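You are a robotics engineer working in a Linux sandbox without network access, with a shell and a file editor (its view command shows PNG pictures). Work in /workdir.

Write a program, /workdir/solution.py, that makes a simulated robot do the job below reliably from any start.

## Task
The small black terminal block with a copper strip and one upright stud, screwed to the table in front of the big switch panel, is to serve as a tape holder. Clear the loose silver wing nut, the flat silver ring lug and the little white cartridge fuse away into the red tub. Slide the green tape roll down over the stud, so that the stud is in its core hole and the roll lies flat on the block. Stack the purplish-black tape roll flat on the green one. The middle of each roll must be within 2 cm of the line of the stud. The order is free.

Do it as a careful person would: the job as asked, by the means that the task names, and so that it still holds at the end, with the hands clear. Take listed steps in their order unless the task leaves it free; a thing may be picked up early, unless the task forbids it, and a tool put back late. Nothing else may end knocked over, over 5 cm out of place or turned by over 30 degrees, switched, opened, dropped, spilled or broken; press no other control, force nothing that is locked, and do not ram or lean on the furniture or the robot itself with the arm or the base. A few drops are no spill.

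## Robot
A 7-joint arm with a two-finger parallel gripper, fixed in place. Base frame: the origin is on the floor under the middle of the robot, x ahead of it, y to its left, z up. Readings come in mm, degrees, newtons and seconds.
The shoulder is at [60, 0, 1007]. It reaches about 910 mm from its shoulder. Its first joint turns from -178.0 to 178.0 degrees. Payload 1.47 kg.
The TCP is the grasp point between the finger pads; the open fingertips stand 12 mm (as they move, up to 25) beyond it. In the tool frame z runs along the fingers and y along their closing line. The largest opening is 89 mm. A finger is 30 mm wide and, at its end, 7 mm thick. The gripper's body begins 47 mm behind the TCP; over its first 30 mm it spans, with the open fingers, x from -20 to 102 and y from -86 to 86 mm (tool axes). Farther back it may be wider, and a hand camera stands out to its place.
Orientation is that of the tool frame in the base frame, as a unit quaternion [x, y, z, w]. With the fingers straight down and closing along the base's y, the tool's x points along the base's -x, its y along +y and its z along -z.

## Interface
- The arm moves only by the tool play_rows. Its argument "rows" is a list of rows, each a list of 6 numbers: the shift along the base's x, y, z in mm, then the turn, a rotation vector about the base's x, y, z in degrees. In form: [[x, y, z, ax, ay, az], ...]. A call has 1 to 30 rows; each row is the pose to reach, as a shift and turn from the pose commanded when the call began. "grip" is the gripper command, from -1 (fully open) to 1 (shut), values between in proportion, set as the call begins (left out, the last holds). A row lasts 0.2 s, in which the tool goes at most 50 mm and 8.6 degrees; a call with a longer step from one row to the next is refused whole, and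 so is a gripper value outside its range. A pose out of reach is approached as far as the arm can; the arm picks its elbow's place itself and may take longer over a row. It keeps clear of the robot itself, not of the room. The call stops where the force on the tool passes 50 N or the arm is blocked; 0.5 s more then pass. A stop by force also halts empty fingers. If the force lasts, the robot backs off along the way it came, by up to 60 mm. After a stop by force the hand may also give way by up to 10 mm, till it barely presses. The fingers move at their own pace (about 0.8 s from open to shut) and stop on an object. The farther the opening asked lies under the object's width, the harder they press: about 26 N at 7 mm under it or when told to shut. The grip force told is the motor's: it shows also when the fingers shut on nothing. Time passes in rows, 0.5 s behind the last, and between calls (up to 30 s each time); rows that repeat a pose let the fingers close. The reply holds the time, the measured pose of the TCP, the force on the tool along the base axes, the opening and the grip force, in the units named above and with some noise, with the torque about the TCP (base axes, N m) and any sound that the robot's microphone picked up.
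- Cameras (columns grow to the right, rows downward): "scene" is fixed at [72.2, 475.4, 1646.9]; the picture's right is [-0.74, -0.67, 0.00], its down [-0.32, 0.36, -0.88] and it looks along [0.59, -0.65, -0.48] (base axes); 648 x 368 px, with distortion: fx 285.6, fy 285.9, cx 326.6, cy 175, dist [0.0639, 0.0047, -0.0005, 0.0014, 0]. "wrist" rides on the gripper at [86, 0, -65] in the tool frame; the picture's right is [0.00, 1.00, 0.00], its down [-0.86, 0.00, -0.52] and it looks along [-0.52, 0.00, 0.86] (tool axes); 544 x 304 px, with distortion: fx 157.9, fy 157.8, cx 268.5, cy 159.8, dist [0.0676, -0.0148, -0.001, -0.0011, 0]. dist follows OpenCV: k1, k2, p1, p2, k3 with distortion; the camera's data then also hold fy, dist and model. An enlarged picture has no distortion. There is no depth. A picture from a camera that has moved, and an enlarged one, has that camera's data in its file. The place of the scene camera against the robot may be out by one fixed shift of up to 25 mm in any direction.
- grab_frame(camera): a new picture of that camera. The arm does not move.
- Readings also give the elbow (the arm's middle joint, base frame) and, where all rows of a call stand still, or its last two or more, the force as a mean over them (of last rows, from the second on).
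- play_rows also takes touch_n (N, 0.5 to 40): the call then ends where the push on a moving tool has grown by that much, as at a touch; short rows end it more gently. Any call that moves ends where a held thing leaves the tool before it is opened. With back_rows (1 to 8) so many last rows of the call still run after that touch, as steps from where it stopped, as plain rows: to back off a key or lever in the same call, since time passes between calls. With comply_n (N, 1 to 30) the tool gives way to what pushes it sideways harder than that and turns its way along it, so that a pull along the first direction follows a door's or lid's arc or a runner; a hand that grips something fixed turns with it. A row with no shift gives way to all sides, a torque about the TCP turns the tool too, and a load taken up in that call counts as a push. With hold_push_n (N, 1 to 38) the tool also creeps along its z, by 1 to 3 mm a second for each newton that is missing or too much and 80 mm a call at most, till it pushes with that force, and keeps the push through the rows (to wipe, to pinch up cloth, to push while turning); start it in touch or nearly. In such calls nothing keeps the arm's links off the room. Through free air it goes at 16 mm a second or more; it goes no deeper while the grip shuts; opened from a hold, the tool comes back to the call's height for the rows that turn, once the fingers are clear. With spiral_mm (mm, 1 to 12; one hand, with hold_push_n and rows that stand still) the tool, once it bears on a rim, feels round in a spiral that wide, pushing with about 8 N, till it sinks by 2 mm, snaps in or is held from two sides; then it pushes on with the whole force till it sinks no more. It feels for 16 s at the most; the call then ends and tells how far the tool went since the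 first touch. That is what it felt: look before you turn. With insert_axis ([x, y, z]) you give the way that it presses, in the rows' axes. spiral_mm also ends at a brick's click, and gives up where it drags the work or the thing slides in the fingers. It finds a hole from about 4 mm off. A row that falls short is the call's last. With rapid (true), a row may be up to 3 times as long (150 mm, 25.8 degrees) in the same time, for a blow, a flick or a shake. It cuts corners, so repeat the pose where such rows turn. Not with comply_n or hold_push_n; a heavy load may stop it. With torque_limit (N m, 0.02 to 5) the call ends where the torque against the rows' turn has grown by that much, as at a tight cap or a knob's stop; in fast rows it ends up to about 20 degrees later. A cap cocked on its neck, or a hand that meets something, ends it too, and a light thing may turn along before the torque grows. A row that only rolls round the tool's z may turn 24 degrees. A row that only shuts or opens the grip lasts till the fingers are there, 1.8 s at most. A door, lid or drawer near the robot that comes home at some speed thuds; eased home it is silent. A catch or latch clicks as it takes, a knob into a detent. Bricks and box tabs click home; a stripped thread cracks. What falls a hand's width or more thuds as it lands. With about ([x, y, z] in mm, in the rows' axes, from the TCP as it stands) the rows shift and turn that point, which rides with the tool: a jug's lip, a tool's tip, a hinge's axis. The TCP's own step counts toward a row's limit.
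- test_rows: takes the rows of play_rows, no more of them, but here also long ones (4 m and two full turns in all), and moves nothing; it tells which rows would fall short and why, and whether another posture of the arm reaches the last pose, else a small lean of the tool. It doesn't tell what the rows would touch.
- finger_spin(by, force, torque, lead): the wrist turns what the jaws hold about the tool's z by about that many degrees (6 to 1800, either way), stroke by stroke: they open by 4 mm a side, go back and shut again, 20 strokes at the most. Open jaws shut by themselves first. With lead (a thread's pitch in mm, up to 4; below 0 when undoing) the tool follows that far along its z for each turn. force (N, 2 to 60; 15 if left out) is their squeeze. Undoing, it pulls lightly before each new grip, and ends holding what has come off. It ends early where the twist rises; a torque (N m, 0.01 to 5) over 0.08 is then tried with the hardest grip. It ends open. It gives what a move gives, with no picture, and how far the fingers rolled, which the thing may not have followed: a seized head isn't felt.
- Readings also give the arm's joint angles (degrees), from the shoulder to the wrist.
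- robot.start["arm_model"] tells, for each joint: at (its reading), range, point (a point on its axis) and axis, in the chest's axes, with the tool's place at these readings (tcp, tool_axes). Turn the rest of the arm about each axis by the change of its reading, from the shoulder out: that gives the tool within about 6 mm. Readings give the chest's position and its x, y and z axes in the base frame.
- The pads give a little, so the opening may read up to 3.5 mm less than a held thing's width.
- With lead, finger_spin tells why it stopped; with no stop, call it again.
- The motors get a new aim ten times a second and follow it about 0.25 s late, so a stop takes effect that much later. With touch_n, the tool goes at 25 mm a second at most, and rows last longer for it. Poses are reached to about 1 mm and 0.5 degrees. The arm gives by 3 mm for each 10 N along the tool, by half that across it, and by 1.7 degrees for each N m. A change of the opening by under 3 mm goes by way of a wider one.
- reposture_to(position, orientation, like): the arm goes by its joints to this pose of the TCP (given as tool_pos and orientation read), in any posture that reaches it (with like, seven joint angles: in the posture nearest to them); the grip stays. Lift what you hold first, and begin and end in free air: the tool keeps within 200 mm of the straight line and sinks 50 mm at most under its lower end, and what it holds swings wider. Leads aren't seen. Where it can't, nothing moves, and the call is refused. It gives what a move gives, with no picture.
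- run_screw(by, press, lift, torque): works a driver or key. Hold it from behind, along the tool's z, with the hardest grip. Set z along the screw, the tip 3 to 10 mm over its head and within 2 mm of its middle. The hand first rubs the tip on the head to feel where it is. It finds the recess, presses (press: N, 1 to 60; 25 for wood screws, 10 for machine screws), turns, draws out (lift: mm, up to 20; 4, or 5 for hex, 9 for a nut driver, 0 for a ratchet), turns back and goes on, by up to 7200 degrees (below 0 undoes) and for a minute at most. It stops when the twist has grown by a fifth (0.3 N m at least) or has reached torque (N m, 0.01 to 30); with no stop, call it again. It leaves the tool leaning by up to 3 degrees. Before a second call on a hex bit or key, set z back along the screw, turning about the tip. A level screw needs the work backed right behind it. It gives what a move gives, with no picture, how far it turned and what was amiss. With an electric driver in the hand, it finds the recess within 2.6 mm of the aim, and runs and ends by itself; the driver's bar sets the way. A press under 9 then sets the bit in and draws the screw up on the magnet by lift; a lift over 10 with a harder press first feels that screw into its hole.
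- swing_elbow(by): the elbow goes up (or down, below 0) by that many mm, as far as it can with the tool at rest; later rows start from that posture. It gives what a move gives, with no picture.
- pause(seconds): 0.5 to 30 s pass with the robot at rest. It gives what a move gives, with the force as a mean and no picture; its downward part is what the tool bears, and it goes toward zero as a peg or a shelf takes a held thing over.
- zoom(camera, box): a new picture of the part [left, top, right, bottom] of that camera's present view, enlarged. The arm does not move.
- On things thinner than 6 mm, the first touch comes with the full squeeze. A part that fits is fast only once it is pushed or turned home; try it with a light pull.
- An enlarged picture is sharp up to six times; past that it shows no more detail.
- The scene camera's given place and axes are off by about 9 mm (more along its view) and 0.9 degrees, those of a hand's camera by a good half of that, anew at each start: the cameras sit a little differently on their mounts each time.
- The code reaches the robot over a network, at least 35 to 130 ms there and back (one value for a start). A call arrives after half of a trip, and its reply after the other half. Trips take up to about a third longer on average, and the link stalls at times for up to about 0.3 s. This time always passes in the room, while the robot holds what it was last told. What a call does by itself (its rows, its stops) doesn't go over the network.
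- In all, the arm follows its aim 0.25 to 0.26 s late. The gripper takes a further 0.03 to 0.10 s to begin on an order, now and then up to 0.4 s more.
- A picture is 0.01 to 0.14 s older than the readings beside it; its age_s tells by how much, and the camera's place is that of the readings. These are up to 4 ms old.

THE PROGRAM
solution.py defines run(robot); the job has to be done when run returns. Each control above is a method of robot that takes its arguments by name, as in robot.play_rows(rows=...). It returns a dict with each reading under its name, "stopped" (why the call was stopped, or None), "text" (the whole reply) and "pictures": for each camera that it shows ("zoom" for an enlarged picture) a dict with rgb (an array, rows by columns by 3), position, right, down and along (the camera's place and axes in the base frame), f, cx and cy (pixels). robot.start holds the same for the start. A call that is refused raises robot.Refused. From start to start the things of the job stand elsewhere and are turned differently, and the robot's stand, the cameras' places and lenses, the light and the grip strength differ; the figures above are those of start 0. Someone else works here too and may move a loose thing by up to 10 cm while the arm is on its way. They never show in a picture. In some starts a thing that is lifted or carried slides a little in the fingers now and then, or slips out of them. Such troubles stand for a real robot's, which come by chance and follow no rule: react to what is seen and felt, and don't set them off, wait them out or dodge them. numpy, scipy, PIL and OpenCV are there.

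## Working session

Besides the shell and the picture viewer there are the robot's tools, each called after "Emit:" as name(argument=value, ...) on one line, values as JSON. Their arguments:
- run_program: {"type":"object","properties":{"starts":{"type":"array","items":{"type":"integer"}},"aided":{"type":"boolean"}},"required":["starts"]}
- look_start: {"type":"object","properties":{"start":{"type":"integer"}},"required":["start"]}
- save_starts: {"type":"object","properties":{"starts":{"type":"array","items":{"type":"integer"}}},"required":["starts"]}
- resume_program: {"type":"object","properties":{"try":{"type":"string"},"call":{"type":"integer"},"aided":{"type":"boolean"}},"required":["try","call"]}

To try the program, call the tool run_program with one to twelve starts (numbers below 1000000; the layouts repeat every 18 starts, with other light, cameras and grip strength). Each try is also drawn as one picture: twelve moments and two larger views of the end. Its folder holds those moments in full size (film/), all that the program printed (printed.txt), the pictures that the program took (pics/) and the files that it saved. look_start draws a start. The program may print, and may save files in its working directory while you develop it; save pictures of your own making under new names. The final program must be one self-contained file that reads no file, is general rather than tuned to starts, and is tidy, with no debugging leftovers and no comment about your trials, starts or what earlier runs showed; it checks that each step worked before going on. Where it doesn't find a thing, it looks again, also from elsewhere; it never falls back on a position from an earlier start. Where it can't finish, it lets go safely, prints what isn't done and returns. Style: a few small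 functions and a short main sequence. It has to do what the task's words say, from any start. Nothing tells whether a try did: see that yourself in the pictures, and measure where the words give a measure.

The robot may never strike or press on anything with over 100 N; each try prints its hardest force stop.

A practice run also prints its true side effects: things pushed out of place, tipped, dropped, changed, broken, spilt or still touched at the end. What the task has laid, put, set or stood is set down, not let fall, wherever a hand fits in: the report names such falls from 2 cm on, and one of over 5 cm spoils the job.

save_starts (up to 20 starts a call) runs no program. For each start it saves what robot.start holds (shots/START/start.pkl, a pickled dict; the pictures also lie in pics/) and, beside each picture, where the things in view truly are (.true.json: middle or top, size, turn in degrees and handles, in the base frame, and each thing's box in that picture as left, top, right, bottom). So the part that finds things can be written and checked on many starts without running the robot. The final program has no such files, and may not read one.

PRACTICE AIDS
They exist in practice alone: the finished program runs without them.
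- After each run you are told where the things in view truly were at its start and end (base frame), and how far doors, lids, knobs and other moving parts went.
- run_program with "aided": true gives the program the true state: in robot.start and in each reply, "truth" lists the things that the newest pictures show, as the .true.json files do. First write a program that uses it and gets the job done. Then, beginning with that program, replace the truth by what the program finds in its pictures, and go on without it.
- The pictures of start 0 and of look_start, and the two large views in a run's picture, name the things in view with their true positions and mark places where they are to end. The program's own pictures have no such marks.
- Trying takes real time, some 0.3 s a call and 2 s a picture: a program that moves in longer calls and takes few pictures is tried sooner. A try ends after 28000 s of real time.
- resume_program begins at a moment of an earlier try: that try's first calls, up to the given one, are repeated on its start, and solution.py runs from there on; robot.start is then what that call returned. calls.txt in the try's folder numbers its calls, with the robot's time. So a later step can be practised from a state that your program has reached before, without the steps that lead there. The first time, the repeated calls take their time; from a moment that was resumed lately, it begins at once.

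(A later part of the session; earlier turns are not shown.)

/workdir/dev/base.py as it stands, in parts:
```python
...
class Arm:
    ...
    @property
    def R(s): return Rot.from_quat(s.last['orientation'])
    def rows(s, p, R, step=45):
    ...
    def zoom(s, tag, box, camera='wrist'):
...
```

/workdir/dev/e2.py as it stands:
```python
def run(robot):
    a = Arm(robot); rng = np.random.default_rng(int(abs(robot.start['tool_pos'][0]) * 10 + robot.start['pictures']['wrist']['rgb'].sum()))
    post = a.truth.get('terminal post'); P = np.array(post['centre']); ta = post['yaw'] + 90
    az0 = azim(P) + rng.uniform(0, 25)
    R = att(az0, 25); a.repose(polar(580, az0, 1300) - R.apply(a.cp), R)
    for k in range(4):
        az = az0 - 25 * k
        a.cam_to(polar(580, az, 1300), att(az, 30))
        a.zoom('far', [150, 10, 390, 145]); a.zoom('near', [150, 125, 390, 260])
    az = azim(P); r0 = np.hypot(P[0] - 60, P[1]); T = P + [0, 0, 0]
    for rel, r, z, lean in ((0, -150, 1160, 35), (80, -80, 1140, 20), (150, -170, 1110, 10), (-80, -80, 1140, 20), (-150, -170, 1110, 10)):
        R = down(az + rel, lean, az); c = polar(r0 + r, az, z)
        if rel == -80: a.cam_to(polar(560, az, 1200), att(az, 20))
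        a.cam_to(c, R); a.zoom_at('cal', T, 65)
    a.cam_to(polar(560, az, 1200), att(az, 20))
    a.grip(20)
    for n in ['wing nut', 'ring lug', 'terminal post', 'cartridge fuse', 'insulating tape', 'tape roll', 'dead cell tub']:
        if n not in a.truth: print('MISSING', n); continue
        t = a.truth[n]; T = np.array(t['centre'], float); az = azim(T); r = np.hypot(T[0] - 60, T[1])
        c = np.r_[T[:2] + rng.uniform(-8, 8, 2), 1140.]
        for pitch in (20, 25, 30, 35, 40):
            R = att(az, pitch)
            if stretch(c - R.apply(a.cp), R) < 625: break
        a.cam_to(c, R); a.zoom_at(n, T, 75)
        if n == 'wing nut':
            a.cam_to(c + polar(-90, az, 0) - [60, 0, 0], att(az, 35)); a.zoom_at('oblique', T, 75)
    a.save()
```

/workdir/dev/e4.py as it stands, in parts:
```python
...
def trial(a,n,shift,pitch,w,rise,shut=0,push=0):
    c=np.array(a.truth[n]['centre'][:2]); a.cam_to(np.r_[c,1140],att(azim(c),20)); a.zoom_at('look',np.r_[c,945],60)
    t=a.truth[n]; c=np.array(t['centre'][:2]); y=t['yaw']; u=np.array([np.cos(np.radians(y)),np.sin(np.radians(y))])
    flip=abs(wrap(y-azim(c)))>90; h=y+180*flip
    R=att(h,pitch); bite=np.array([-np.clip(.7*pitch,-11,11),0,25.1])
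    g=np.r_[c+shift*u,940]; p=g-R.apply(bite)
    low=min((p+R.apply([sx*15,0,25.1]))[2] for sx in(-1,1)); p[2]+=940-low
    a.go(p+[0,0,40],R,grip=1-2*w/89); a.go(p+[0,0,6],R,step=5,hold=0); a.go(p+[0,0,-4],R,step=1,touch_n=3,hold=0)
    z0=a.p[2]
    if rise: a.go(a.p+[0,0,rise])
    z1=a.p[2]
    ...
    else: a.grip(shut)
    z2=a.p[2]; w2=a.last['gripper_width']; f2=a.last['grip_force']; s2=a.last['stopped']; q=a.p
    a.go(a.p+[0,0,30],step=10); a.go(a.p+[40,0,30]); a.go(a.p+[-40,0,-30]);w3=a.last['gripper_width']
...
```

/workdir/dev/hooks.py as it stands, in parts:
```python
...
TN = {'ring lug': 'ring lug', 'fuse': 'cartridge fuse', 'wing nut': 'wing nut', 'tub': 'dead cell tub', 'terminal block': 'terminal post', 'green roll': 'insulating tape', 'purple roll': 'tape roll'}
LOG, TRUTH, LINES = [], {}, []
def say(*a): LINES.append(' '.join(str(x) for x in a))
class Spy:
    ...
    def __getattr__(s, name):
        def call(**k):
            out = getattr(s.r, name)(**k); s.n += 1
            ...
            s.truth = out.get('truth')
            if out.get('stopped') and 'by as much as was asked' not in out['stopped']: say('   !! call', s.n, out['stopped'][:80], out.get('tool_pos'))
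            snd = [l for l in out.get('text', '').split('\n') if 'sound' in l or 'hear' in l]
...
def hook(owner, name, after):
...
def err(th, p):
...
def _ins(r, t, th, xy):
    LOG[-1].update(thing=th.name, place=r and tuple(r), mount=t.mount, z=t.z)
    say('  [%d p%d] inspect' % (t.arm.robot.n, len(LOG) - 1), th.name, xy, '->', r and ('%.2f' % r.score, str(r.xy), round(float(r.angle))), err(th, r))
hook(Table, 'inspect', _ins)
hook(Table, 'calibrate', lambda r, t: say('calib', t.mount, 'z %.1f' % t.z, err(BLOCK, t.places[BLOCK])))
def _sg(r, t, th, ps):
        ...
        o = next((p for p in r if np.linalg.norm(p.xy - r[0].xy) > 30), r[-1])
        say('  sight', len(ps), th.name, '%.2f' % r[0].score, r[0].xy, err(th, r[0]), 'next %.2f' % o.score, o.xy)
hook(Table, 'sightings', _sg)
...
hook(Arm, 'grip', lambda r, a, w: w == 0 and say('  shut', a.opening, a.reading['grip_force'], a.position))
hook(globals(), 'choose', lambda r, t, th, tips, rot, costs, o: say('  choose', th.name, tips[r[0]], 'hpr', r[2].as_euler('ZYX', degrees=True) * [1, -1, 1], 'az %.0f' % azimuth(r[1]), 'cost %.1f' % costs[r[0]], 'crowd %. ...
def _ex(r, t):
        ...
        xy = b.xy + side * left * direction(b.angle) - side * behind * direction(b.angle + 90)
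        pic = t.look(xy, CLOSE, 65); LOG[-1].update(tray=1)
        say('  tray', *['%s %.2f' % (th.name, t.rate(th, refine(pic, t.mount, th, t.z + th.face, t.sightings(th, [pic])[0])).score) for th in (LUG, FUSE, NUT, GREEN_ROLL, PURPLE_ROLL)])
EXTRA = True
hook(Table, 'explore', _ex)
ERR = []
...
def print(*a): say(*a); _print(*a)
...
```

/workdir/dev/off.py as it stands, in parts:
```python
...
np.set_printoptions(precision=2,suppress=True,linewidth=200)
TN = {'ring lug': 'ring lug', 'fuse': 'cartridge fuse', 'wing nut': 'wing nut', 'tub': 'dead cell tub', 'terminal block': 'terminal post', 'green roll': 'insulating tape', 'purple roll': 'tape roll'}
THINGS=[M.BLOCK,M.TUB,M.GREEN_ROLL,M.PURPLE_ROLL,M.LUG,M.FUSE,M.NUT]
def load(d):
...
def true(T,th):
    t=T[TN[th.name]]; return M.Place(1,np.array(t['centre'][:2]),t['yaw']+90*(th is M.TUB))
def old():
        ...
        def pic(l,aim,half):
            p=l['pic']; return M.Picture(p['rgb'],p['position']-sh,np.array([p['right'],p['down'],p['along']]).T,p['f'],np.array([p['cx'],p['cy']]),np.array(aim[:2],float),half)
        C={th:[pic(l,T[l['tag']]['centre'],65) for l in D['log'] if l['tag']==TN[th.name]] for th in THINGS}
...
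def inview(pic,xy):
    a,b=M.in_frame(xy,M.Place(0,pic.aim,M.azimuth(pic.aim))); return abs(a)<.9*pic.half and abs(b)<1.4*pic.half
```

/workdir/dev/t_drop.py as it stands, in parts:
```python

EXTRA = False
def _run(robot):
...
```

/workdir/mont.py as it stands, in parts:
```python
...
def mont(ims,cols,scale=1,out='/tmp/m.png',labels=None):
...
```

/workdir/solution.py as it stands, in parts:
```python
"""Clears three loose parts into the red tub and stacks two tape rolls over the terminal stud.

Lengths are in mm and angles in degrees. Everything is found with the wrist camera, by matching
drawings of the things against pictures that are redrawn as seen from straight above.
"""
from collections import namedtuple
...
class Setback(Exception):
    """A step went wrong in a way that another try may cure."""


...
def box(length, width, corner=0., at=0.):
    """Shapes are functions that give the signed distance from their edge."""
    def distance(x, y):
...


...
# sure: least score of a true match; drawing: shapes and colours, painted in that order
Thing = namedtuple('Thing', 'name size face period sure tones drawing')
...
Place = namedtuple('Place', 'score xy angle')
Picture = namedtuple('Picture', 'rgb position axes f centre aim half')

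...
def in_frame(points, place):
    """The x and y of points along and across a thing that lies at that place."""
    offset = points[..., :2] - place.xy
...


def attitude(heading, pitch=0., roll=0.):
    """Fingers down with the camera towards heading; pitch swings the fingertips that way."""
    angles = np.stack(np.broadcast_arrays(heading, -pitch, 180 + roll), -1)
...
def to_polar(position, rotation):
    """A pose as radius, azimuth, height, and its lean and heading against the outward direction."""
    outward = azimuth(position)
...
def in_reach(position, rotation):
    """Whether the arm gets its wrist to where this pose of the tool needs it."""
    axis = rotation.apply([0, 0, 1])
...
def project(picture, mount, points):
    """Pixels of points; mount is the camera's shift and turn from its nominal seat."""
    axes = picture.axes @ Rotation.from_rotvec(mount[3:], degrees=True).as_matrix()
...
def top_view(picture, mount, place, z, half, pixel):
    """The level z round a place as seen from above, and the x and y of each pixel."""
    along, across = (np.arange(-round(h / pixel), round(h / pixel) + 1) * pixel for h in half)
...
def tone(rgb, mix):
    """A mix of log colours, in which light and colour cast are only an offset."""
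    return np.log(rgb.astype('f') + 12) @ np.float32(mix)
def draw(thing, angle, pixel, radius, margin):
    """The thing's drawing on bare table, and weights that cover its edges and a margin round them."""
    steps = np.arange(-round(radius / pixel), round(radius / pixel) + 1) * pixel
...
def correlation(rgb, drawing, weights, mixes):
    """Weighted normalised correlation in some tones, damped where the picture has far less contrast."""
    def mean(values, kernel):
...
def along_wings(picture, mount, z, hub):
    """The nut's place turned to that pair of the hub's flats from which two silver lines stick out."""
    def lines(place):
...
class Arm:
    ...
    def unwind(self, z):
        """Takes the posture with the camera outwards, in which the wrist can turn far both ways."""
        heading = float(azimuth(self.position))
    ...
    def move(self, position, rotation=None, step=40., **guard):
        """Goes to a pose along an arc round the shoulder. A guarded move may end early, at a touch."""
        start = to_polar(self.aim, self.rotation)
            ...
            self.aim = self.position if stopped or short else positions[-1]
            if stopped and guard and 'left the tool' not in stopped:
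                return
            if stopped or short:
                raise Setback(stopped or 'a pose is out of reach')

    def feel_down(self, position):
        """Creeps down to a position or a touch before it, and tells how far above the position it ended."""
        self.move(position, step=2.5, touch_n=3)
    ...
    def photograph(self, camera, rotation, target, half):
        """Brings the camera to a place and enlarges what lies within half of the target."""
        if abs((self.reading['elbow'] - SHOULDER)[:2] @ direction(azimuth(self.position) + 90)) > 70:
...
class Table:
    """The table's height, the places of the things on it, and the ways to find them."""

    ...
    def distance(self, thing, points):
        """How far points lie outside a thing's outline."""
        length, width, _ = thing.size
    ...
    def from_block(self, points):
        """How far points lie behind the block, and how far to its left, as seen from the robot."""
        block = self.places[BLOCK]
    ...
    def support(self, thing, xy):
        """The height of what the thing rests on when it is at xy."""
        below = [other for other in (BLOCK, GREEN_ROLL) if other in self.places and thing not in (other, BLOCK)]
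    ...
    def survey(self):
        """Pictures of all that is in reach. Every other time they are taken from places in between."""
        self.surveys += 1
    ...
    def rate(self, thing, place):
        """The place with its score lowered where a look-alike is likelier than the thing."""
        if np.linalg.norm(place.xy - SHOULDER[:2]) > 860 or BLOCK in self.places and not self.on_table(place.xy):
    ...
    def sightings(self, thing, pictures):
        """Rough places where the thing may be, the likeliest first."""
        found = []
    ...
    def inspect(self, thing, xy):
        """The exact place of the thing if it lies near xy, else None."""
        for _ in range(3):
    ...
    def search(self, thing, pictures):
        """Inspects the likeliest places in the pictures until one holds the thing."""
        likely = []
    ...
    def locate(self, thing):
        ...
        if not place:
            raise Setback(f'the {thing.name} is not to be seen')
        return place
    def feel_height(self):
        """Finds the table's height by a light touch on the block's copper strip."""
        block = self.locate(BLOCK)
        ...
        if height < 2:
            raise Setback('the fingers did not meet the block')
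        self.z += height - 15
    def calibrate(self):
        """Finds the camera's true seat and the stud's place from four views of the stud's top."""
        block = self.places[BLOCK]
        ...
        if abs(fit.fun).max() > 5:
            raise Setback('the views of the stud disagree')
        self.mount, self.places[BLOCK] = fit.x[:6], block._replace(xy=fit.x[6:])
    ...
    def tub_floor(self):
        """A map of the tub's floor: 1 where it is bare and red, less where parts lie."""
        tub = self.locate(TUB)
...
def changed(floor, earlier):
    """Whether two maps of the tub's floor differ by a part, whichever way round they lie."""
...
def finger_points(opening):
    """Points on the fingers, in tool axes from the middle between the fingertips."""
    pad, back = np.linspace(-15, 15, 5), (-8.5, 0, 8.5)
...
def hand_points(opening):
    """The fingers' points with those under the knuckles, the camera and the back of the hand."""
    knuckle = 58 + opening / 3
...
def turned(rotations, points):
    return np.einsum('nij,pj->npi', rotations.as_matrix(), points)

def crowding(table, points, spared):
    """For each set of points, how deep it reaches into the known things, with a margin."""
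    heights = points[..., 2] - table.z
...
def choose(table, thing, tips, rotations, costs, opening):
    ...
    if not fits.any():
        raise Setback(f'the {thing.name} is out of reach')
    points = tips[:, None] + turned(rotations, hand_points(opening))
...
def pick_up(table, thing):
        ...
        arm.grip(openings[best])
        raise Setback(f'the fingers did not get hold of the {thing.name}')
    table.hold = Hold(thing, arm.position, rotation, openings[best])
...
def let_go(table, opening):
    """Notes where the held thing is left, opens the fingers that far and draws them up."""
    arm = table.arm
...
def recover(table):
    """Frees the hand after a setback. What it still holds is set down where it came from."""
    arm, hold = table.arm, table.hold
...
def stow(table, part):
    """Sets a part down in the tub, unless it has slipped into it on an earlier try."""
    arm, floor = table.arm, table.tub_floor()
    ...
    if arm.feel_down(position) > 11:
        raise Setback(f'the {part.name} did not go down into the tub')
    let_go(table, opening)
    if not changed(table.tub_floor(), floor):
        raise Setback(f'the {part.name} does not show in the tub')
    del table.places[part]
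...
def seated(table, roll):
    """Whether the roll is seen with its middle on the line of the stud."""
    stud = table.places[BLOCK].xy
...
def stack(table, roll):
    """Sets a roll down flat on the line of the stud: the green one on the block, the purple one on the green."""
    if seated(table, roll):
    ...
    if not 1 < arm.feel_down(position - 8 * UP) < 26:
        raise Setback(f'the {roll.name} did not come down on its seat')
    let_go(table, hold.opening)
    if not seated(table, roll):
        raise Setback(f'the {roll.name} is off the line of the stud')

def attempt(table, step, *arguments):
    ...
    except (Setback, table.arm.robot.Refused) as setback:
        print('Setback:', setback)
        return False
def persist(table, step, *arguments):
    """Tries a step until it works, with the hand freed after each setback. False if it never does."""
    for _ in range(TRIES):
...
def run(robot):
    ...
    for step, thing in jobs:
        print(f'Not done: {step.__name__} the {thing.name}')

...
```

View /tmp/m.png

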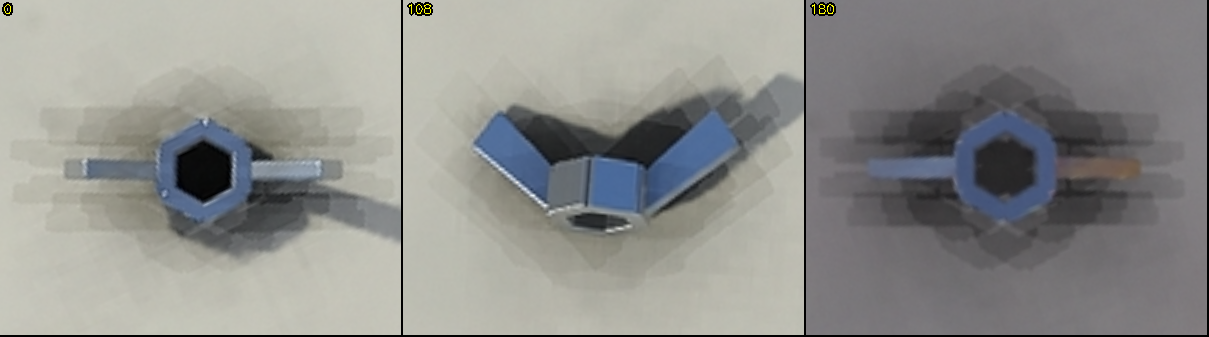

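```bash
cd /workdir/dev; cp main.py main_v2.py; cat > main.py <<'E'
"""Clears three loose parts into the red tub and stacks two tape rolls over the terminal stud.

Lengths are in mm and angles in degrees. Everything is found with the wrist camera, by matching
drawings of the things against pictures that are redrawn as seen from straight above.
"""
from collections import namedtuple
from itertools import product

import cv2
import numpy as np
from scipy.optimize import least_squares
from scipy.spatial.transform import Rotation

UP = np.array([0., 0., 1.])
SHOULDER = np.array([60., 0., 1007.])
OPEN = 89.
TABLE_HEIGHT = 940.                     # a first guess, corrected by touch
TABLE_FRONT, TABLE_LEFT = 365., 120.    # how far the table reaches before the block and to its left
PANEL = (115., 78.), (145., 105.)       # the panel's front and its switches: distance behind the block, height
CARRY = 62.                             # height of the fingertips over the table in transit
CLOSE, WIDE = (190., 65.), (340., 185.)     # kinds of picture: the camera's height, and half the span shown
TRIES, ROUNDS = 4, 2


class Setback(Exception):
    """A step went wrong in a way that another try may cure."""


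# ---------------------------------------------------------------- the things

def box(length, width, corner=0., at=0.):
    """Shapes are functions that give the signed distance from their edge."""
    def distance(x, y):
        a, b = abs(x - at) - length / 2 + corner, abs(y) - width / 2 + corner
        return np.hypot(a.clip(0), b.clip(0)) + np.maximum(a, b).clip(None, 0) - corner
    return distance


def disc(diameter, at=0.):
    return box(diameter, diameter, diameter / 2, at)


def hexagon(flats):
    return lambda x, y: np.maximum(abs(x), abs(x) / 2 + abs(y) * .866) - flats / 2


def winged_hub(x, y):
    """The wing nut from the side."""
    wings = box(17, 6.2, at=13)(abs(x) * .77 + y * .64, y * .77 - abs(x) * .64 + 3.8)
    return np.minimum(wings, box(14.4, 8)(x, y - 2))


BARE, SHADE, BLACK, WHITE = (125, 125, 125), (85, 85, 85), (22, 22, 24), (212, 216, 234)
SILVER, CHROME, COPPER, RED = (92, 110, 145), (108, 126, 163), (92, 68, 50), (90, 20, 25)
GREEN, CARD, PURPLE, SOOT = (55, 115, 70), (168, 150, 128), (63, 46, 63), (40, 40, 42)

# Mixes of red, green and blue. Silver looks blue, and so does shade, which a little brightness in the mix cancels.
BRIGHTNESS, BLUENESS, GREENNESS, REDNESS = (1 / 3, 1 / 3, 1 / 3), (-.95, .05, 1.05), (-1, 2, -1), (1, -1, 0)
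HUE, LIGHT, GLEAM = (BLUENESS, GREENNESS), (BRIGHTNESS,), ((0, 0, 1),)

# size: length, width, height; face: height of the drawing; period: turn after which it looks the same;
# sure: least correlation of a true match; tones: what is correlated; drawing: shapes and colours in painting order
Thing = namedtuple('Thing', 'name size face period sure tones drawing')
LUG = Thing('ring lug', (45, 18, 6), 3, 360, .65, (HUE,),
            ((disc(18.4, -13.3), SILVER), (box(19, 9.6, at=3), SILVER), (box(11, 6, at=17), SILVER),
             (disc(9, -13.3), SHADE)))
FUSE = Thing('fuse', (40, 7, 7), 4, 180, .57, (HUE, LIGHT), ((box(39, 6, 1.5), CHROME), (box(22.6, 6), WHITE)))
NUT = Thing('wing nut', (42, 16, 18), 11, 60, .68, (HUE, LIGHT), ((hexagon(14.4), SILVER), (hexagon(8.4), BLACK)))
NUT_ON_SIDE = Thing('wing nut', (42, 20, 16), 6, 360, .62, (HUE,), ((winged_hub, SILVER),))
TUB = Thing('tub', (85, 50, 45), 45, 180, .55, (HUE,), ((box(85, 50, 7), RED),))
BLOCK = Thing('terminal block', (90, 50, 14.5), 12, 180, .55, (HUE, LIGHT),
              ((box(90, 50, 3), BLACK), (box(83, 20), COPPER), (disc(8), SILVER)))
STUD = Thing('stud', (8, 8, 26), 26, 1, .5, (GLEAM,), ((disc(8), WHITE),))
GREEN_ROLL = Thing('green roll', (62, 62, 19), 19, 1, .55, (HUE,),
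                   ((disc(62), GREEN), (disc(40.6), CARD), (disc(34.4), SHADE)))
PURPLE_ROLL = Thing('purple roll', (60, 60, 20), 20, 1, .52, (HUE,), ((disc(60), PURPLE), (disc(35.4), SOOT)))
PARTS, ROLLS = (LUG, FUSE, NUT), (GREEN_ROLL, PURPLE_ROLL)
LOOKS = {NUT: (NUT, NUT_ON_SIDE)}

# Parts are gripped where they are narrow, so that the fingers fit into the tub.
# gap: height of the fingertips over the table; pitches: how the hand may lean; spots: places along the part, with
# their costs; lead: how far the middle of the pads lies past the spot, so that their low corners come to it
Grip = namedtuple('Grip', 'width gap pitches spots lead', defaults=(None, None))
LEANS = -20, -15, 15, 20, 25, 30, 35
GRIPS = {LUG: Grip(6.4, 0, LEANS, {19: 0, 2: 12}, 10), FUSE: Grip(7, 0, LEANS, {0: 0, -10: 1, 10: 1}, 10),
         NUT: Grip(3, 0, LEANS, {-25: 0, 25: 0}, 0), NUT_ON_SIDE: Grip(8, 4, (30, 35), {0: 0}, 12),
         GREEN_ROLL: Grip(62, 3, range(10, 31, 5)), PURPLE_ROLL: Grip(60, 3, range(10, 31, 5))}

# score: by how much the match is better than it has to be; look: the drawing that matched
Place = namedtuple('Place', 'xy angle score look', defaults=(0., 0., None))
Picture = namedtuple('Picture', 'rgb position axes f centre aim half')
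Hold = namedtuple('Hold', 'thing position rotation opening ends')


# ---------------------------------------------------------------- geometry

def direction(angle):
    return np.stack([np.cos(np.radians(angle)), np.sin(np.radians(angle))], -1)


def azimuth(point):
    return np.degrees(np.arctan2(point[..., 1] - SHOULDER[1], point[..., 0] - SHOULDER[0]))


def in_frame(points, place):
    """The x and y of points along and across a thing that lies at that place."""
    offset = points[..., :2] - place.xy
    return offset @ direction(place.angle), offset @ direction(place.angle + 90)


def attitude(heading, pitch=0., roll=0.):
    """Fingers down with the camera towards heading; pitch swings the fingertips that way."""
    angles = np.stack(np.broadcast_arrays(heading, -pitch, 180 + roll), -1)
    return Rotation.from_euler('ZYX', angles, degrees=True)


def heading_of(rotation):
    return rotation.as_euler('ZYX', degrees=True)[..., 0]


def to_polar(position, rotation):
    """A pose as radius, azimuth, height, and its lean and heading against the outward direction."""
    outward = azimuth(position)
    angles = (attitude(outward).inv() * rotation).as_euler('XYZ', degrees=True)
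    return np.r_[np.linalg.norm((position - SHOULDER)[:2]), outward, position[2], angles]


def from_polar(poses):
    positions = np.c_[SHOULDER[:2] + poses[:, :1] * direction(poses[:, 1]), poses[:, 2]]
    return positions, attitude(poses[:, 1]) * Rotation.from_euler('XYZ', poses[:, 3:], degrees=True)


def in_reach(position, rotation):
    """Whether the arm gets its wrist to where this pose of the tool needs it."""
    axis = rotation.apply(UP)
    wrist = position - 247 * axis - SHOULDER
    along = (wrist * axis).sum(-1)
    across = np.linalg.norm(np.cross(wrist, axis), axis=-1)
    return np.hypot(along, across - 76) < 632


# ---------------------------------------------------------------- pictures

def project(picture, mount, points):
    """Pixels of points; mount is the camera's shift and turn from its nominal seat."""
    axes = picture.axes @ Rotation.from_rotvec(mount[3:], degrees=True).as_matrix()
    rays = (points - picture.position - picture.axes @ mount[:3]) @ axes
    return rays[..., :2] / rays[..., 2:] * picture.f + picture.centre


def top_view(picture, mount, place, z, half, pixel):
    """The level z round a place as seen from above, and the x and y of each pixel."""
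    along, across = (np.arange(-round(h / pixel), round(h / pixel) + 1) * pixel for h in half)
    xy = place.xy + along[None, :, None] * direction(place.angle) + across[:, None, None] * direction(place.angle + 90)
    pixels = project(picture, mount, np.dstack([xy, np.full(xy.shape[:2], z)])).astype('f')
    return cv2.remap(picture.rgb, pixels, None, cv2.INTER_LINEAR, borderMode=cv2.BORDER_REPLICATE), xy


def tone(rgb, mix):
    """A mix of log colours, in which light and colour cast are only an offset."""
    return np.log(rgb.astype('f') + 12) @ np.float32(mix)


def draw(thing, angle, pixel, radius, margin):
    """The thing's drawing on bare table, and weights that cover its edges and a margin round them."""
    steps = np.arange(-round(radius / pixel), round(radius / pixel) + 1) * pixel
    x, y = in_frame(np.dstack(np.meshgrid(steps, steps)), Place(0, angle))
    rgb, weights = np.full(x.shape + (3,), BARE, float), 0
    for shape, colour in thing.drawing:
        distance = shape(x, y)
        rgb += np.clip(.5 - distance / max(pixel, .8), 0, 1)[..., None] * (colour - rgb)
        weights = np.maximum(weights, (distance > -7) * (1. * (distance < 0) + (distance < margin)))
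    return rgb, (weights / weights.sum()).astype('f')


def correlation(rgb, drawing, weights, mixes):
    """Weighted normalised correlation in some tones, damped where the picture has far less contrast."""
    def mean(values, kernel):
        return cv2.matchTemplate(values, kernel, cv2.TM_CCORR)
    shared = contrast = spread = 0
    for mix in mixes:
        image, pattern = tone(rgb, mix), tone(drawing, mix)
        pattern -= (pattern * weights).sum()
        shared += mean(image, pattern * weights)
        contrast += (pattern ** 2 * weights).sum()
        spread += (mean(image ** 2, weights) - mean(image, weights) ** 2).clip(0)
    return shared / np.sqrt(contrast * (spread + contrast / 16))


def match(picture, mount, look, support, around, half, pixel, turns):
    """The best few places of a look within half (along, across) of a place, turned from it by one of turns."""
    margin = 2 + look.size[1] / 12
    radius = np.hypot(*look.size[:2]) / 2 + margin
    rgb, xy = top_view(picture, mount, around, support + look.face, np.add(half, radius), pixel)
    scores = []
    for turn in turns:
        drawing, weights = draw(look, turn, pixel, radius, margin)
        scores.append(np.mean([correlation(rgb, drawing, weights, mixes) for mixes in look.tones], 0) - look.sure)
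    best, angles = np.max(scores, 0), around.angle + np.take(turns, np.argmax(scores, 0))
    xy = xy[len(weights) // 2:, len(weights) // 2:]
    peaks = map(tuple, np.argwhere(best == cv2.dilate(best, np.ones((21, 21)))))
    return [Place(xy[peak], angles[peak], best[peak], look) for peak in sorted(peaks, key=lambda at: -best[at])[:8]]


def refine(picture, mount, support, place):
    pixel, turns = (.6, [0]) if place.look in ROLLS else (.35 if place.look.size[1] < 30 else .6, range(-8, 9, 2))
    place = match(picture, mount, place.look, support, place, (3, 3), pixel, turns)[0]
    return along_wings(picture, mount, support, place) if place.look is NUT else place


def along_wings(picture, mount, support, hub):
    """The nut's place turned to that pair of the hub's flats from which two silver lines stick out."""
    def lines(place):
        blue = tone(top_view(picture, mount, place, support + 14, (19, 4), .5)[0], BLUENESS)
        profiles = blue[:, :19].mean(1), blue[:, -19:].mean(1)
        return sum(p[6:11].mean() - max(p[:3].mean(), p[-3:].mean()) for p in profiles)
    return max((hub._replace(angle=hub.angle + turn) for turn in (0, 60, 120)), key=lines)


def changed(floor, earlier):
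    """Whether two maps of the tub's floor differ by a part, whichever way round they lie."""
    return min((abs(floor - other) > .35).sum() for other in (earlier, earlier[::-1, ::-1])) > 250


# ---------------------------------------------------------------- the arm

class Arm:
    """Moves the tool and takes pictures with the camera on it."""

    def __init__(self, robot):
        self.robot, self.reading, self.lens = robot, robot.start, robot.start['pictures']['wrist']
        self.camera_seat = self.rotation.inv().apply(self.lens['position'] - self.position)
        self.camera_axes = self.rotation.inv().as_matrix() @ self.axes(self.lens)
        self.aim = self.position                # the position last commanded, from which rows count
        self.hold = None

    position = property(lambda self: np.array(self.reading['tool_pos']))
    rotation = property(lambda self: Rotation.from_quat(self.reading['orientation']))
    opening = property(lambda self: self.reading['gripper_width'])

    @staticmethod
    def axes(picture):
        return np.column_stack([picture['right'], picture['down'], picture['along']])

    def unwind(self, z):
        """Takes the posture with the camera outwards, in which the wrist can turn far both ways."""
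        heading = float(azimuth(self.position))
        position = [*(SHOULDER[:2] + 380 * direction(heading)), z]
        self.reading = self.robot.reposture_to(position=position, orientation=list(attitude(heading, 20).as_quat()),
                                               like=[heading, 0, 0, 90, 0, 90, 0])
        self.aim = self.position

    def move(self, position, rotation=None, step=40., **guard):
        """Goes to a pose along an arc round the shoulder. A guarded move may end early, at a touch."""
        start = to_polar(self.aim, self.rotation)
        end = to_polar(position, self.rotation if rotation is None else rotation)
        out, swing, up, *turn = abs(end - start)
        way = np.linalg.norm([out, np.radians(swing) * max(start[0], end[0]), up])
        count = int(max(way / step, (swing + np.linalg.norm(turn)) / 7)) + 1
        path = np.vstack([np.linspace(start, end, count + 1)[1:], end])
        for leg in np.array_split(path, len(path) // 26 + 1):
            positions, rotations = from_polar(leg)
            rows = np.hstack([positions - self.aim, (rotations * self.rotation.inv()).as_rotvec(degrees=True)])
            self.reading = self.robot.play_rows(rows=rows.tolist(), **guard)
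            stopped, short = self.reading['stopped'], np.linalg.norm(self.position - positions[-1]) > 3.5 + step / 8
            self.aim = self.position if stopped or short else positions[-1]
            if stopped and guard and 'left the tool' not in stopped:
                return
            if stopped or short:
                raise Setback(stopped or 'a pose is out of reach')

    def feel_down(self, position):
        """Creeps down to a position or a touch before it, and tells how far above the position it ended."""
        self.move(position, step=2.5, touch_n=3)
        return self.position[2] - position[2]

    def grip(self, opening):
        self.reading = self.robot.play_rows(rows=[[0] * 6], grip=float(np.clip(1 - 2 * opening / OPEN, -1, 1)))

    def photograph(self, camera, rotation, target, half):
        """Brings the camera to a place and enlarges what lies within half of the target."""
        if abs((self.reading['elbow'] - SHOULDER)[:2] @ direction(azimuth(self.position) + 90)) > 70:
            self.reading = self.robot.swing_elbow(by=300)
        self.move(camera - rotation.apply(self.camera_seat), rotation)
        centre = self.lens['cx'], self.lens['cy']
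        plan = Picture(None, camera, rotation.as_matrix() @ self.camera_axes, self.lens['f'], centre, None, None)
        forward = half * np.r_[direction(heading_of(rotation)), 0]
        ends = project(plan, np.zeros(6), np.array([target + forward, target - forward]))
        middle, size = ends.mean(0), np.ptp(ends[:, 1]) / 2
        frame = np.clip([middle - size, middle + size], 0, self.lens['rgb'].shape[1::-1])
        shot = self.robot.zoom(camera='wrist', box=frame.ravel().tolist())['pictures']['zoom']
        seat = self.axes(shot) @ self.camera_axes.T @ self.camera_seat
        return Picture(shot['rgb'], self.position + seat, self.axes(shot), shot['f'], (shot['cx'], shot['cy']),
                       target[:2], half)


# ---------------------------------------------------------------- finding things

class Table:
    """The table's height, the places of the things on it, and the ways to find them."""

    def __init__(self, arm):
        self.arm, self.z, self.mount = arm, TABLE_HEIGHT, np.zeros(6)
        self.places = {}
        self.picture, self.surveys = None, 0    # the last close picture; how many surveys were made
        self.floors = {}                        # the tub's floor before each part was brought
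        self.misses = []                        # where fingers came down and got no hold

    def distance(self, thing, points):
        """How far points lie outside a thing's outline."""
        length, width, _ = thing.size
        return box(length, width, width / 2 if thing in ROLLS else 3)(*in_frame(points, self.places[thing]))

    def from_block(self, points):
        """How far points lie behind the block, and how far to its left, as seen from the robot."""
        along, across = in_frame(points, self.places[BLOCK])
        side = np.sign(in_frame(SHOULDER, self.places[BLOCK])[1])
        return -side * across, side * along

    def covers(self, xy):
        """Whether xy is in reach and on the part of the table before the panel."""
        behind, left = self.from_block(xy) if BLOCK in self.places else (0, 0)
        return np.linalg.norm(xy - SHOULDER[:2]) < 860 and -TABLE_FRONT < behind < PANEL[0][0] and left < TABLE_LEFT

    def support(self, thing, xy):
        """The height of what the thing rests on when it is at xy."""
        below = [other for other in (BLOCK, GREEN_ROLL) if other in self.places and thing not in (other, BLOCK)]
        return self.z + sum(other.size[2] for other in below if self.distance(other, xy) < 0)

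    def look(self, xy, kind):
        """A picture from straight above xy, or from as near there as the arm reaches."""
        camera = np.r_[xy, self.z + kind[0]]
        for pitch in range(20, 50, 5):
            rotation = attitude(azimuth(xy), pitch)
            if in_reach(camera - rotation.apply(self.arm.camera_seat), rotation):
                break
        else:
            camera[:2] -= 80 * direction(azimuth(xy))
        return self.arm.photograph(camera, rotation, np.r_[xy, self.z], kind[1])

    def survey(self):
        """Pictures of all that is in reach. Every other time they are taken from places in between."""
        self.surveys += 1
        span, near, far = (96, 410, 670) if self.surveys % 2 else (81, 450, 630)
        fan = np.linspace(-span, span, 7) * (-1 if azimuth(self.arm.position) > 0 else 1)
        stations = [(near, angle) for angle in fan] + [(far, angle) for angle in fan[::-1]]
        return [self.look(SHOULDER[:2] + radius * direction(angle), WIDE) for radius, angle in stations]

    def rate(self, thing, place):
        """The place with its score lowered where a look-alike is likelier than the thing."""
        within = [other for other in self.places if other is not thing and self.distance(other, place.xy) < 0]
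        if not self.covers(place.xy) or thing in PARTS and TUB in within:
            return place._replace(score=-1)
        return place._replace(score=place.score - .2) if thing in PARTS and within else place

    def sightings(self, thing, pictures):
        """Rough places where the thing may be, the likeliest first."""
        found = []
        for picture, look in product(pictures, LOOKS.get(thing, [thing])):
            support = self.support(thing, picture.aim) if picture.half == CLOSE[1] else self.z
            found += match(picture, self.mount, look, support, Place(picture.aim, azimuth(picture.aim)),
                           np.multiply((.9, 1.4), picture.half), 1.25 if thing in PARTS else 2.5,
                           range(0, look.period, 10))
        return sorted((self.rate(thing, place) for place in found), key=lambda place: -place.score)

    def inspect(self, thing, xy):
        """The exact place of the thing if it lies near xy, else None."""
        for _ in range(3):
            self.picture = self.look(xy, CLOSE)
            place = self.sightings(thing, [self.picture])[0]
            place = self.rate(thing, refine(self.picture, self.mount, self.support(thing, xy), place))
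            centred = np.linalg.norm(place.xy - xy) < 12
            if place.score < (0 if centred else -.12):
                return None
            if centred:
                self.places[thing] = place
                return place
            xy = place.xy

    def search(self, thing, pictures):
        """Inspects the likeliest places in the pictures until one holds the thing."""
        likely = []
        for place in self.sightings(thing, pictures):
            if place.score > -.2 and all(np.linalg.norm(place.xy - xy) > 25 for xy in likely):
                likely.append(place.xy)
        return next(filter(None, (self.inspect(thing, xy) for xy in likely[:6])), None)

    def find(self, thing):
        """Looks where the thing last was, then round about there, then everywhere."""
        last = self.places.get(thing)
        place = last and (self.inspect(thing, last.xy) or self.search(thing, [self.look(last.xy, WIDE)]))
        if not place:
            self.places.pop(thing, None)
        return place or self.search(thing, self.survey())

    def locate(self, thing):
        place = self.find(thing)
        if not place:
            raise Setback(f'the {thing.name} is not to be seen')
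        return place

    def tub_floor(self):
        """A map of the tub's floor: 1 where it is bare and red, less where parts lie."""
        tub = self.locate(TUB)
        red = tone(top_view(self.picture, self.mount, tub, self.z + 8, (37, 20), .5)[0], REDNESS)
        return cv2.GaussianBlur(red / np.median(red), None, 1.5)


# ---------------------------------------------------------------- choosing poses of the hand

def fingertips(thing):
    """The middle between the fingertips, in tool axes, when they hold the thing."""
    return (21. if thing in ROLLS else 25.1) * UP


def finger_points(opening):
    """Points on the fingers, in tool axes from the middle between the fingertips."""
    pad, back = np.linspace(-15, 15, 5), (-8.5, 0, 8.5)
    rows = (pad, 0, 0), (pad, 7, 0), (back, 13, 9), (pad, 7, 34), (back, 13, 34)
    return np.array([(x, side * (opening / 2 + out), -up) for side in (-1, 1) for xs, out, up in rows for x in xs])


def hand_points(opening):
    """The fingers' points with those under the knuckles, the camera and the back of the hand."""
    knuckle = 58 + opening / 3
    corners = (-15, knuckle, 62), (15, knuckle, 62), (75, 45, 86), (102, 45, 86), (-45, 30, 100)
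    return np.vstack([finger_points(opening), [(x, side * y, -up) for side in (-1, 1) for x, y, up in corners]])


def turned(rotations, points):
    return np.einsum('nij,pj->npi', rotations.as_matrix(), points)


def crowding(table, points, spared):
    """For each set of points, how deep it reaches into the known things, with a margin."""
    depths = [np.minimum(table.from_block(points)[0] - gap, table.z + height - points[..., 2]) for gap, height in PANEL]
    for thing in table.places.keys() - {spared}:
        top = table.support(thing, table.places[thing].xy) + thing.size[2]
        depths.append(5 - np.maximum(table.distance(thing, points), points[..., 2] - top))
    return sum(depth.max(1).clip(0) for depth in depths)


def choose(table, thing, tips, rotations, costs, opening):
    """Of several poses of the fingertips, the index of the cheapest that is in reach and clear of other things."""
    positions = tips - rotations.apply(fingertips(thing))
    wrist_turns = abs((heading_of(rotations) - azimuth(tips) + 180) % 360 - 180)
    fits = (wrist_turns < 140) & in_reach(positions, rotations) & in_reach(positions + CARRY * UP, rotations)
    if not fits.any():
        raise Setback(f'the {thing.name} is out of reach')
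    points = tips[:, None] + turned(rotations, hand_points(opening))
    costs = costs + .03 * wrist_turns + 5 * crowding(table, points, thing)
    for miss, side in product(table.misses, (-1, 1)):
        fingers = tips + rotations.apply([0, side * opening / 2, 0])
        costs += 12 * np.exp(-np.linalg.norm(fingers - miss, axis=1) / 12)
    return int(np.argmin(np.where(fits, costs, np.inf)))


def part_grasps(grip, place):
    """Places of the fingertips, attitudes, costs and openings for gripping a part at one of its spots."""
    flip, skew, pitch, roll, spot = np.array(list(product(
        (0, 180), range(-24, 25, 8), grip.pitches, range(-10, 11, 5), grip.spots))).T
    heading = place.angle + flip + skew
    xy = place.xy + spot[:, None] * direction(place.angle) + grip.lead * np.sign(pitch)[:, None] * direction(heading)
    costs = .2 * abs(pitch) + 1.2 * abs(roll) + .5 * abs(skew) + [grip.spots[at] for at in spot]
    return xy, attitude(heading, pitch, roll), costs, grip.width + 11 + .3 * abs(skew)


def roll_grasps(grip, place, stud):
    """The same for a roll, with the hand leaning as far as it must to reach over the stud."""
    heading, pitch = np.array(list(product(range(0, 360, 10), grip.pitches))).T
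    at_stud = attitude(azimuth(stud), pitch)
    reaches = in_reach(stud + (CARRY + 8) * UP - at_stud.apply(fingertips(place.look)), at_stud)
    costs = .2 * pitch + np.where(reaches, 0, 1000)
    return np.tile(place.xy, (len(pitch), 1)), attitude(heading, pitch), costs, np.full(len(pitch), 82.)


def plan_hold(table, thing, place):
    """The best way to grip the thing, with its two ends in tool axes from the fingertips."""
    grip, support = GRIPS[place.look], table.support(thing, place.xy)
    stud = np.r_[table.places[BLOCK].xy, table.z]
    xy, rotations, costs, openings = roll_grasps(grip, place, stud) if thing in ROLLS else part_grasps(grip, place)
    tips = np.c_[xy, support + grip.gap - turned(rotations, finger_points(openings.min()))[..., 2].min(1)]
    best = choose(table, thing, tips, rotations, costs, openings.min())
    rotation = rotations[best]
    ends = np.r_[place.xy, support] + np.outer([-.5, .5], np.r_[thing.size[0] * direction(heading_of(rotation)), 0])
    return Hold(thing, tips[best] - rotation.apply(fingertips(thing)), rotation, openings[best],
                rotation.inv().apply(ends - tips[best]) * [1, 0, 1])


def tub_entry(table, tub, ends, opening):
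    """The pose in which fingers and part hang in the middle of the tub, just over what may lie in it."""
    flip, pitch, roll = np.array(list(product((0, 180), range(-20, 36, 5), range(-12, 13, 3)))).T
    rotations = attitude(tub.angle + flip, pitch, roll)
    points = turned(rotations, np.vstack([ends, finger_points(opening)]))
    along, across = in_frame(points, Place(0, tub.angle))
    room = np.minimum(38 - np.ptp(along, axis=1) / 2, 21 - np.ptp(across, axis=1) / 2)
    xy = tub.xy - sum((span.max(1) + span.min(1))[:, None] / 2 * direction(tub.angle + turn)
                      for span, turn in ((along, 0), (across, 90)))
    tips = np.c_[xy, table.z + 12 - points[..., 2].min(1)]
    costs = 4 * (4 - room).clip(0) + .3 * np.ptp(points[:, :2, 2], axis=1) + .3 * abs(roll)
    best = choose(table, TUB, tips, rotations, costs, opening)
    return tips[best] - rotations[best].apply(fingertips(TUB)), rotations[best]


# ---------------------------------------------------------------- the steps

def feel_height(table):
    """Finds the table's height by a light touch on the block's copper strip."""
    arm, block = table.arm, table.locate(BLOCK)
    outward = block.angle - 90 * np.sign(in_frame(SHOULDER, block)[1])
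    rotation, spot = attitude(outward, 20), block.xy + 22 * direction(block.angle) - 4 * direction(outward)
    position = np.r_[spot, table.z + BLOCK.size[2]] - rotation.apply(fingertips(BLOCK) - [15, 0, 0])
    arm.move(position + 50 * UP, rotation)
    arm.grip(0)
    height = arm.feel_down(position - 15 * UP)
    arm.move(position + 50 * UP)
    arm.grip(OPEN)
    if height < 2:
        raise Setback('the fingers did not meet the block')
    table.z += height - 15


def calibrate(table):
    """Finds the camera's true seat and the stud's place from four views of the stud's top."""
    block = table.places[BLOCK]
    z, outward, views = table.z + STUD.face, azimuth(block.xy), []
    for turn, back, height, lean in ((0, 0, 200, 20), (80, 80, 200, 20), (0, 150, 220, 35), (-80, 80, 200, 20)):
        rotation = attitude(outward, lean) * Rotation.from_euler('z', -turn, degrees=True)
        camera = np.r_[block.xy - back * direction(outward), table.z + height]
        picture = table.arm.photograph(camera, rotation, np.r_[block.xy, z], 50)
        seen = match(picture, np.zeros(6), STUD, table.z, block, (16, 16), .25, [0])[0]
        views.append((picture, project(picture, np.zeros(6), np.r_[seen.xy, z])))

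    def misfit(x):
        errors = [(project(picture, x[:6], np.r_[x[6:], z]) - pixel) / picture.f for picture, pixel in views]
        return np.r_[np.ravel(errors) / .0015, x[:3] / 4, x[3:6] / .35]
    fit = least_squares(misfit, np.r_[np.zeros(6), block.xy])
    if abs(fit.fun).max() > 5:
        raise Setback('the views of the stud disagree')
    table.mount, table.places[BLOCK] = fit.x[:6], block._replace(xy=fit.x[6:])


def explore(table):
    """Finds the block exactly and the other things roughly."""
    table.arm.unwind(table.z + 240)
    table.places.clear()
    pictures = table.survey()
    table.places[BLOCK] = table.sightings(BLOCK, pictures)[0]
    feel_height(table)
    calibrate(table)
    for thing in (TUB, *ROLLS, *PARTS):
        table.places[thing] = table.sightings(thing, pictures)[0]


def pick_up(table, thing):
    """Grips the thing and lifts it. For flat parts the fingertips go down until they touch the table."""
    arm, place = table.arm, table.locate(thing)
    grip, hold = GRIPS[place.look], plan_hold(table, thing, place)
    arm.move(hold.position + CARRY * UP, hold.rotation)
    arm.grip(hold.opening)
    arm.feel_down(hold.position - (0 if grip.gap else 5) * UP)
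    blocked = arm.position[2] > hold.position[2] + 4
    if not blocked:
        arm.grip(0)
    if blocked or not .6 * grip.width < arm.opening < grip.width + 5:
        fingers = fingertips(thing) + np.outer([-.5, .5], [0, hold.opening, 0])
        table.misses += list(hold.position + hold.rotation.apply(fingers))
        arm.grip(hold.opening)
        raise Setback(f'the fingers did not get hold of the {thing.name}')
    arm.hold = hold._replace(position=arm.position)
    arm.move(hold.position + CARRY * UP, step=12)
    return arm.hold


def rise(table):
    position = table.arm.position
    table.arm.move(np.r_[position[:2], max(position[2], table.z + CARRY + 35)], step=15)


def let_go(table, opening):
    """Notes where the held thing is left, opens the fingers that far and draws them up."""
    arm, position = table.arm, table.arm.position
    if arm.hold:
        table.places[arm.hold.thing] = Place((position + arm.rotation.apply(fingertips(arm.hold.thing)))[:2])
        arm.hold = None
    arm.grip(opening)
    rise(table)
    arm.grip(OPEN)
    if arm.opening < OPEN / 2 and opening > 0:      # the tub has come up on the fingers
        arm.feel_down(position)
        let_go(table, opening - 4)


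def recover(table):
    """Frees the hand after a setback. What it still holds is set down where it came from."""
    arm, hold = table.arm, table.arm.hold
    if hold and arm.opening > 1:
        rise(table)
        arm.move(hold.position + CARRY * UP, hold.rotation)
        arm.feel_down(hold.position)
        let_go(table, hold.opening)
    else:
        let_go(table, arm.opening)


def stow(table, part):
    """Sets a part down in the tub, unless it has slipped into it on an earlier try."""
    arm, floor = table.arm, table.tub_floor()
    if changed(floor, table.floors.get(part, floor)) and not table.find(part):
        return
    hold = pick_up(table, part)
    table.floors[part] = floor
    opening = max(arm.opening + 3.3, 11)
    position, rotation = tub_entry(table, table.locate(TUB), hold.ends, opening)
    arm.move(position + (CARRY - 10) * UP, rotation)
    if arm.feel_down(position) > 11:
        raise Setback(f'the {part.name} did not go down into the tub')
    let_go(table, opening)
    if not changed(table.tub_floor(), floor):
        raise Setback(f'the {part.name} does not show in the tub')
    del table.places[part]


def on_block(table, roll):
    return roll in table.places and table.distance(BLOCK, table.places[roll].xy) < 0


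def seated(table, roll):
    """Whether the roll is seen with its middle on the line of the stud."""
    stud = table.places[BLOCK].xy
    place = on_block(table, roll) and table.inspect(roll, stud)
    return place and np.linalg.norm(place.xy - stud) < 7


def stack(table, roll):
    """Sets a roll down flat on the line of the stud: the green one on the block, the purple one on the green."""
    if any(seated(table, top) for top in ROLLS[ROLLS.index(roll):]):
        return
    if roll is PURPLE_ROLL and not on_block(table, roll):
        stack(table, GREEN_ROLL)
    arm, stud, hold = table.arm, table.places[BLOCK].xy, pick_up(table, roll)
    rotation = Rotation.from_euler('z', azimuth(stud) - heading_of(hold.rotation), degrees=True) * hold.rotation
    lift = table.support(roll, stud) - table.support(roll, table.places[roll].xy)
    position = np.r_[stud - rotation.apply(fingertips(roll))[:2], hold.position[2] + lift]
    arm.move(np.r_[position[:2], arm.position[2]], rotation)
    if not 1 < arm.feel_down(position - 8 * UP) < 26:
        raise Setback(f'the {roll.name} did not come down on its seat')
    let_go(table, hold.opening)
    if not seated(table, roll):
        raise Setback(f'the {roll.name} is off the line of the stud')


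def withdraw(table):
    """Leaves the hand high over the tub."""
    table.look(table.locate(TUB).xy, WIDE)


def attempt(table, step, *arguments):
    try:
        step(table, *arguments)
        return True
    except (Setback, table.arm.robot.Refused) as setback:
        print('Setback:', setback)
        return False


def persist(table, step, *arguments):
    """Tries a step until it works, with the hand freed after each setback. False if it never does."""
    for _ in range(TRIES):
        if attempt(table, step, *arguments):
            return True
        for _ in range(TRIES):
            if attempt(table, recover):
                break
    return False


def run(robot):
    table = Table(Arm(robot))
    jobs = [(stow, part) for part in PARTS] + [(stack, roll) for roll in ROLLS]
    if persist(table, explore):
        for _ in range(ROUNDS):
            jobs = [job for job in jobs if not persist(table, *job)]
        attempt(table, withdraw)
    for step, thing in jobs:
        print(f'Not done: {step.__name__} the {thing.name}')
E
python3 - <<'E'
s=open('/workdir/dev/hooks.py').read()
def rep(a,b):
    global s
    assert a in s,a; s=s.replace(a,b)
rep("LOG, TRUTH, LINES","wrap = lambda a: (a + 180) % 360 - 180\ndef sc(p): return p.score + (p.look.sure if p.look else 0)\nLOG, TRUTH, LINES")
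rep("place=r and tuple(r)","place=r and (sc(r), r.xy, r.angle)")
rep("('%.2f' % r.score, str(r.xy), round(float(r.angle))), err(th, r))","('%.2f' % sc(r), str(r.xy), round(float(r.angle))), err(th, r), 'SIDE' * bool(r and r.look is NUT_ON_SIDE))")
rep("hook(Table, 'calibrate'","hook(globals(), 'calibrate'")
rep("'%.2f' % r[0].score","'%.2f' % sc(r[0])"); rep("'next %.2f' % o.score","'next %.2f' % sc(o)")
rep("tips[r[0]], 'hpr', r[2].as_euler('ZYX', degrees=True) * [1, -1, 1], 'az %.0f' % azimuth(r[1]), 'cost %.1f' % costs[r[0]], 'crowd %.1f' % crowding(t, (tips[r[0]] + r[2].apply(hand_points(o)))[None], th)[0]))","tips[r], 'hpr', rot[r].as_euler('ZYX', degrees=True) * [1, -1, 1], 'az %.0f' % azimuth(tips[r]), 'cost %.1f' % costs[r], 'crowd %.1f' % crowding(t, (tips[r] + rot[r].apply(hand_points(o)))[None], th)[0]))")
rep("t.look(xy, CLOSE, 65)","t.look(xy, CLOSE)")
rep("t.rate(th, refine(pic, t.mount, th, t.z + th.face, t.sightings(th, [pic])[0])).score","sc(t.rate(th, refine(pic, t.mount, t.z, t.sightings(th, [pic])[0])))")
rep("hook(Table, 'explore', _ex)","hook(globals(), 'explore', _ex)")
rep("EXTRA = True","EXTRA = False")
open('/workdir/dev/hooks.py','w').write(s)
s=open('/workdir/dev/off.py').read()
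rep("M.Place(1,np.array(t['centre'][:2]),t['yaw']+90*(th is M.TUB))","M.Place(np.array(t['centre'][:2]),t['yaw']+90*(th is M.TUB),1,th)")
rep("M.Place(0,pic.aim,M.azimuth(pic.aim))","M.Place(pic.aim,M.azimuth(pic.aim))")
open('/workdir/dev/off.py','w').write(s)
E
cat > side.py <<'E'
from off import *
L=pickle.load(open('../runs/021_start37/log.pkl','rb')); l=[l for l in L if 'drop' in l and 'mount' in l][-1]
pic=M.Picture(**l['pic']); t=M.Table(None); t.mount,t.z=l['mount'],l['z']
S=t.sightings(M.NUT,[pic]); p=M.refine(pic,t.mount,t.z,S[0]); print(p[:3],p.look is M.NUT_ON_SIDE)
w=[l for l in L if 'drop' in l][-2]; print([(s[:3],s.look is M.NUT_ON_SIDE) for s in t.sightings(M.NUT,[M.Picture(**w['pic'])])[:2]])
v=M.top_view(pic,t.mount,p,t.z+6,(30,30),.15)[0]; d,w=M.draw(M.NUT_ON_SIDE,0,.15,30,3.6)
mont([v[...,::-1],d[...,::-1].astype('u1'),(v*.6+d*.4)[...,::-1].astype('u1')],3,.8)
E
python3 side.py
```

```text
(array([493.15, -26.67]), np.float64(169.89553282441867), np.float32(0.1968497)) True
[((array([494.81, -26.29]), np.float64(169.33668955351598), np.float32(0.24148726)), True), ((array([615.51, -73.94]), np.float64(129.33668955351598), np.float32(-0.016849458)), True)]
```

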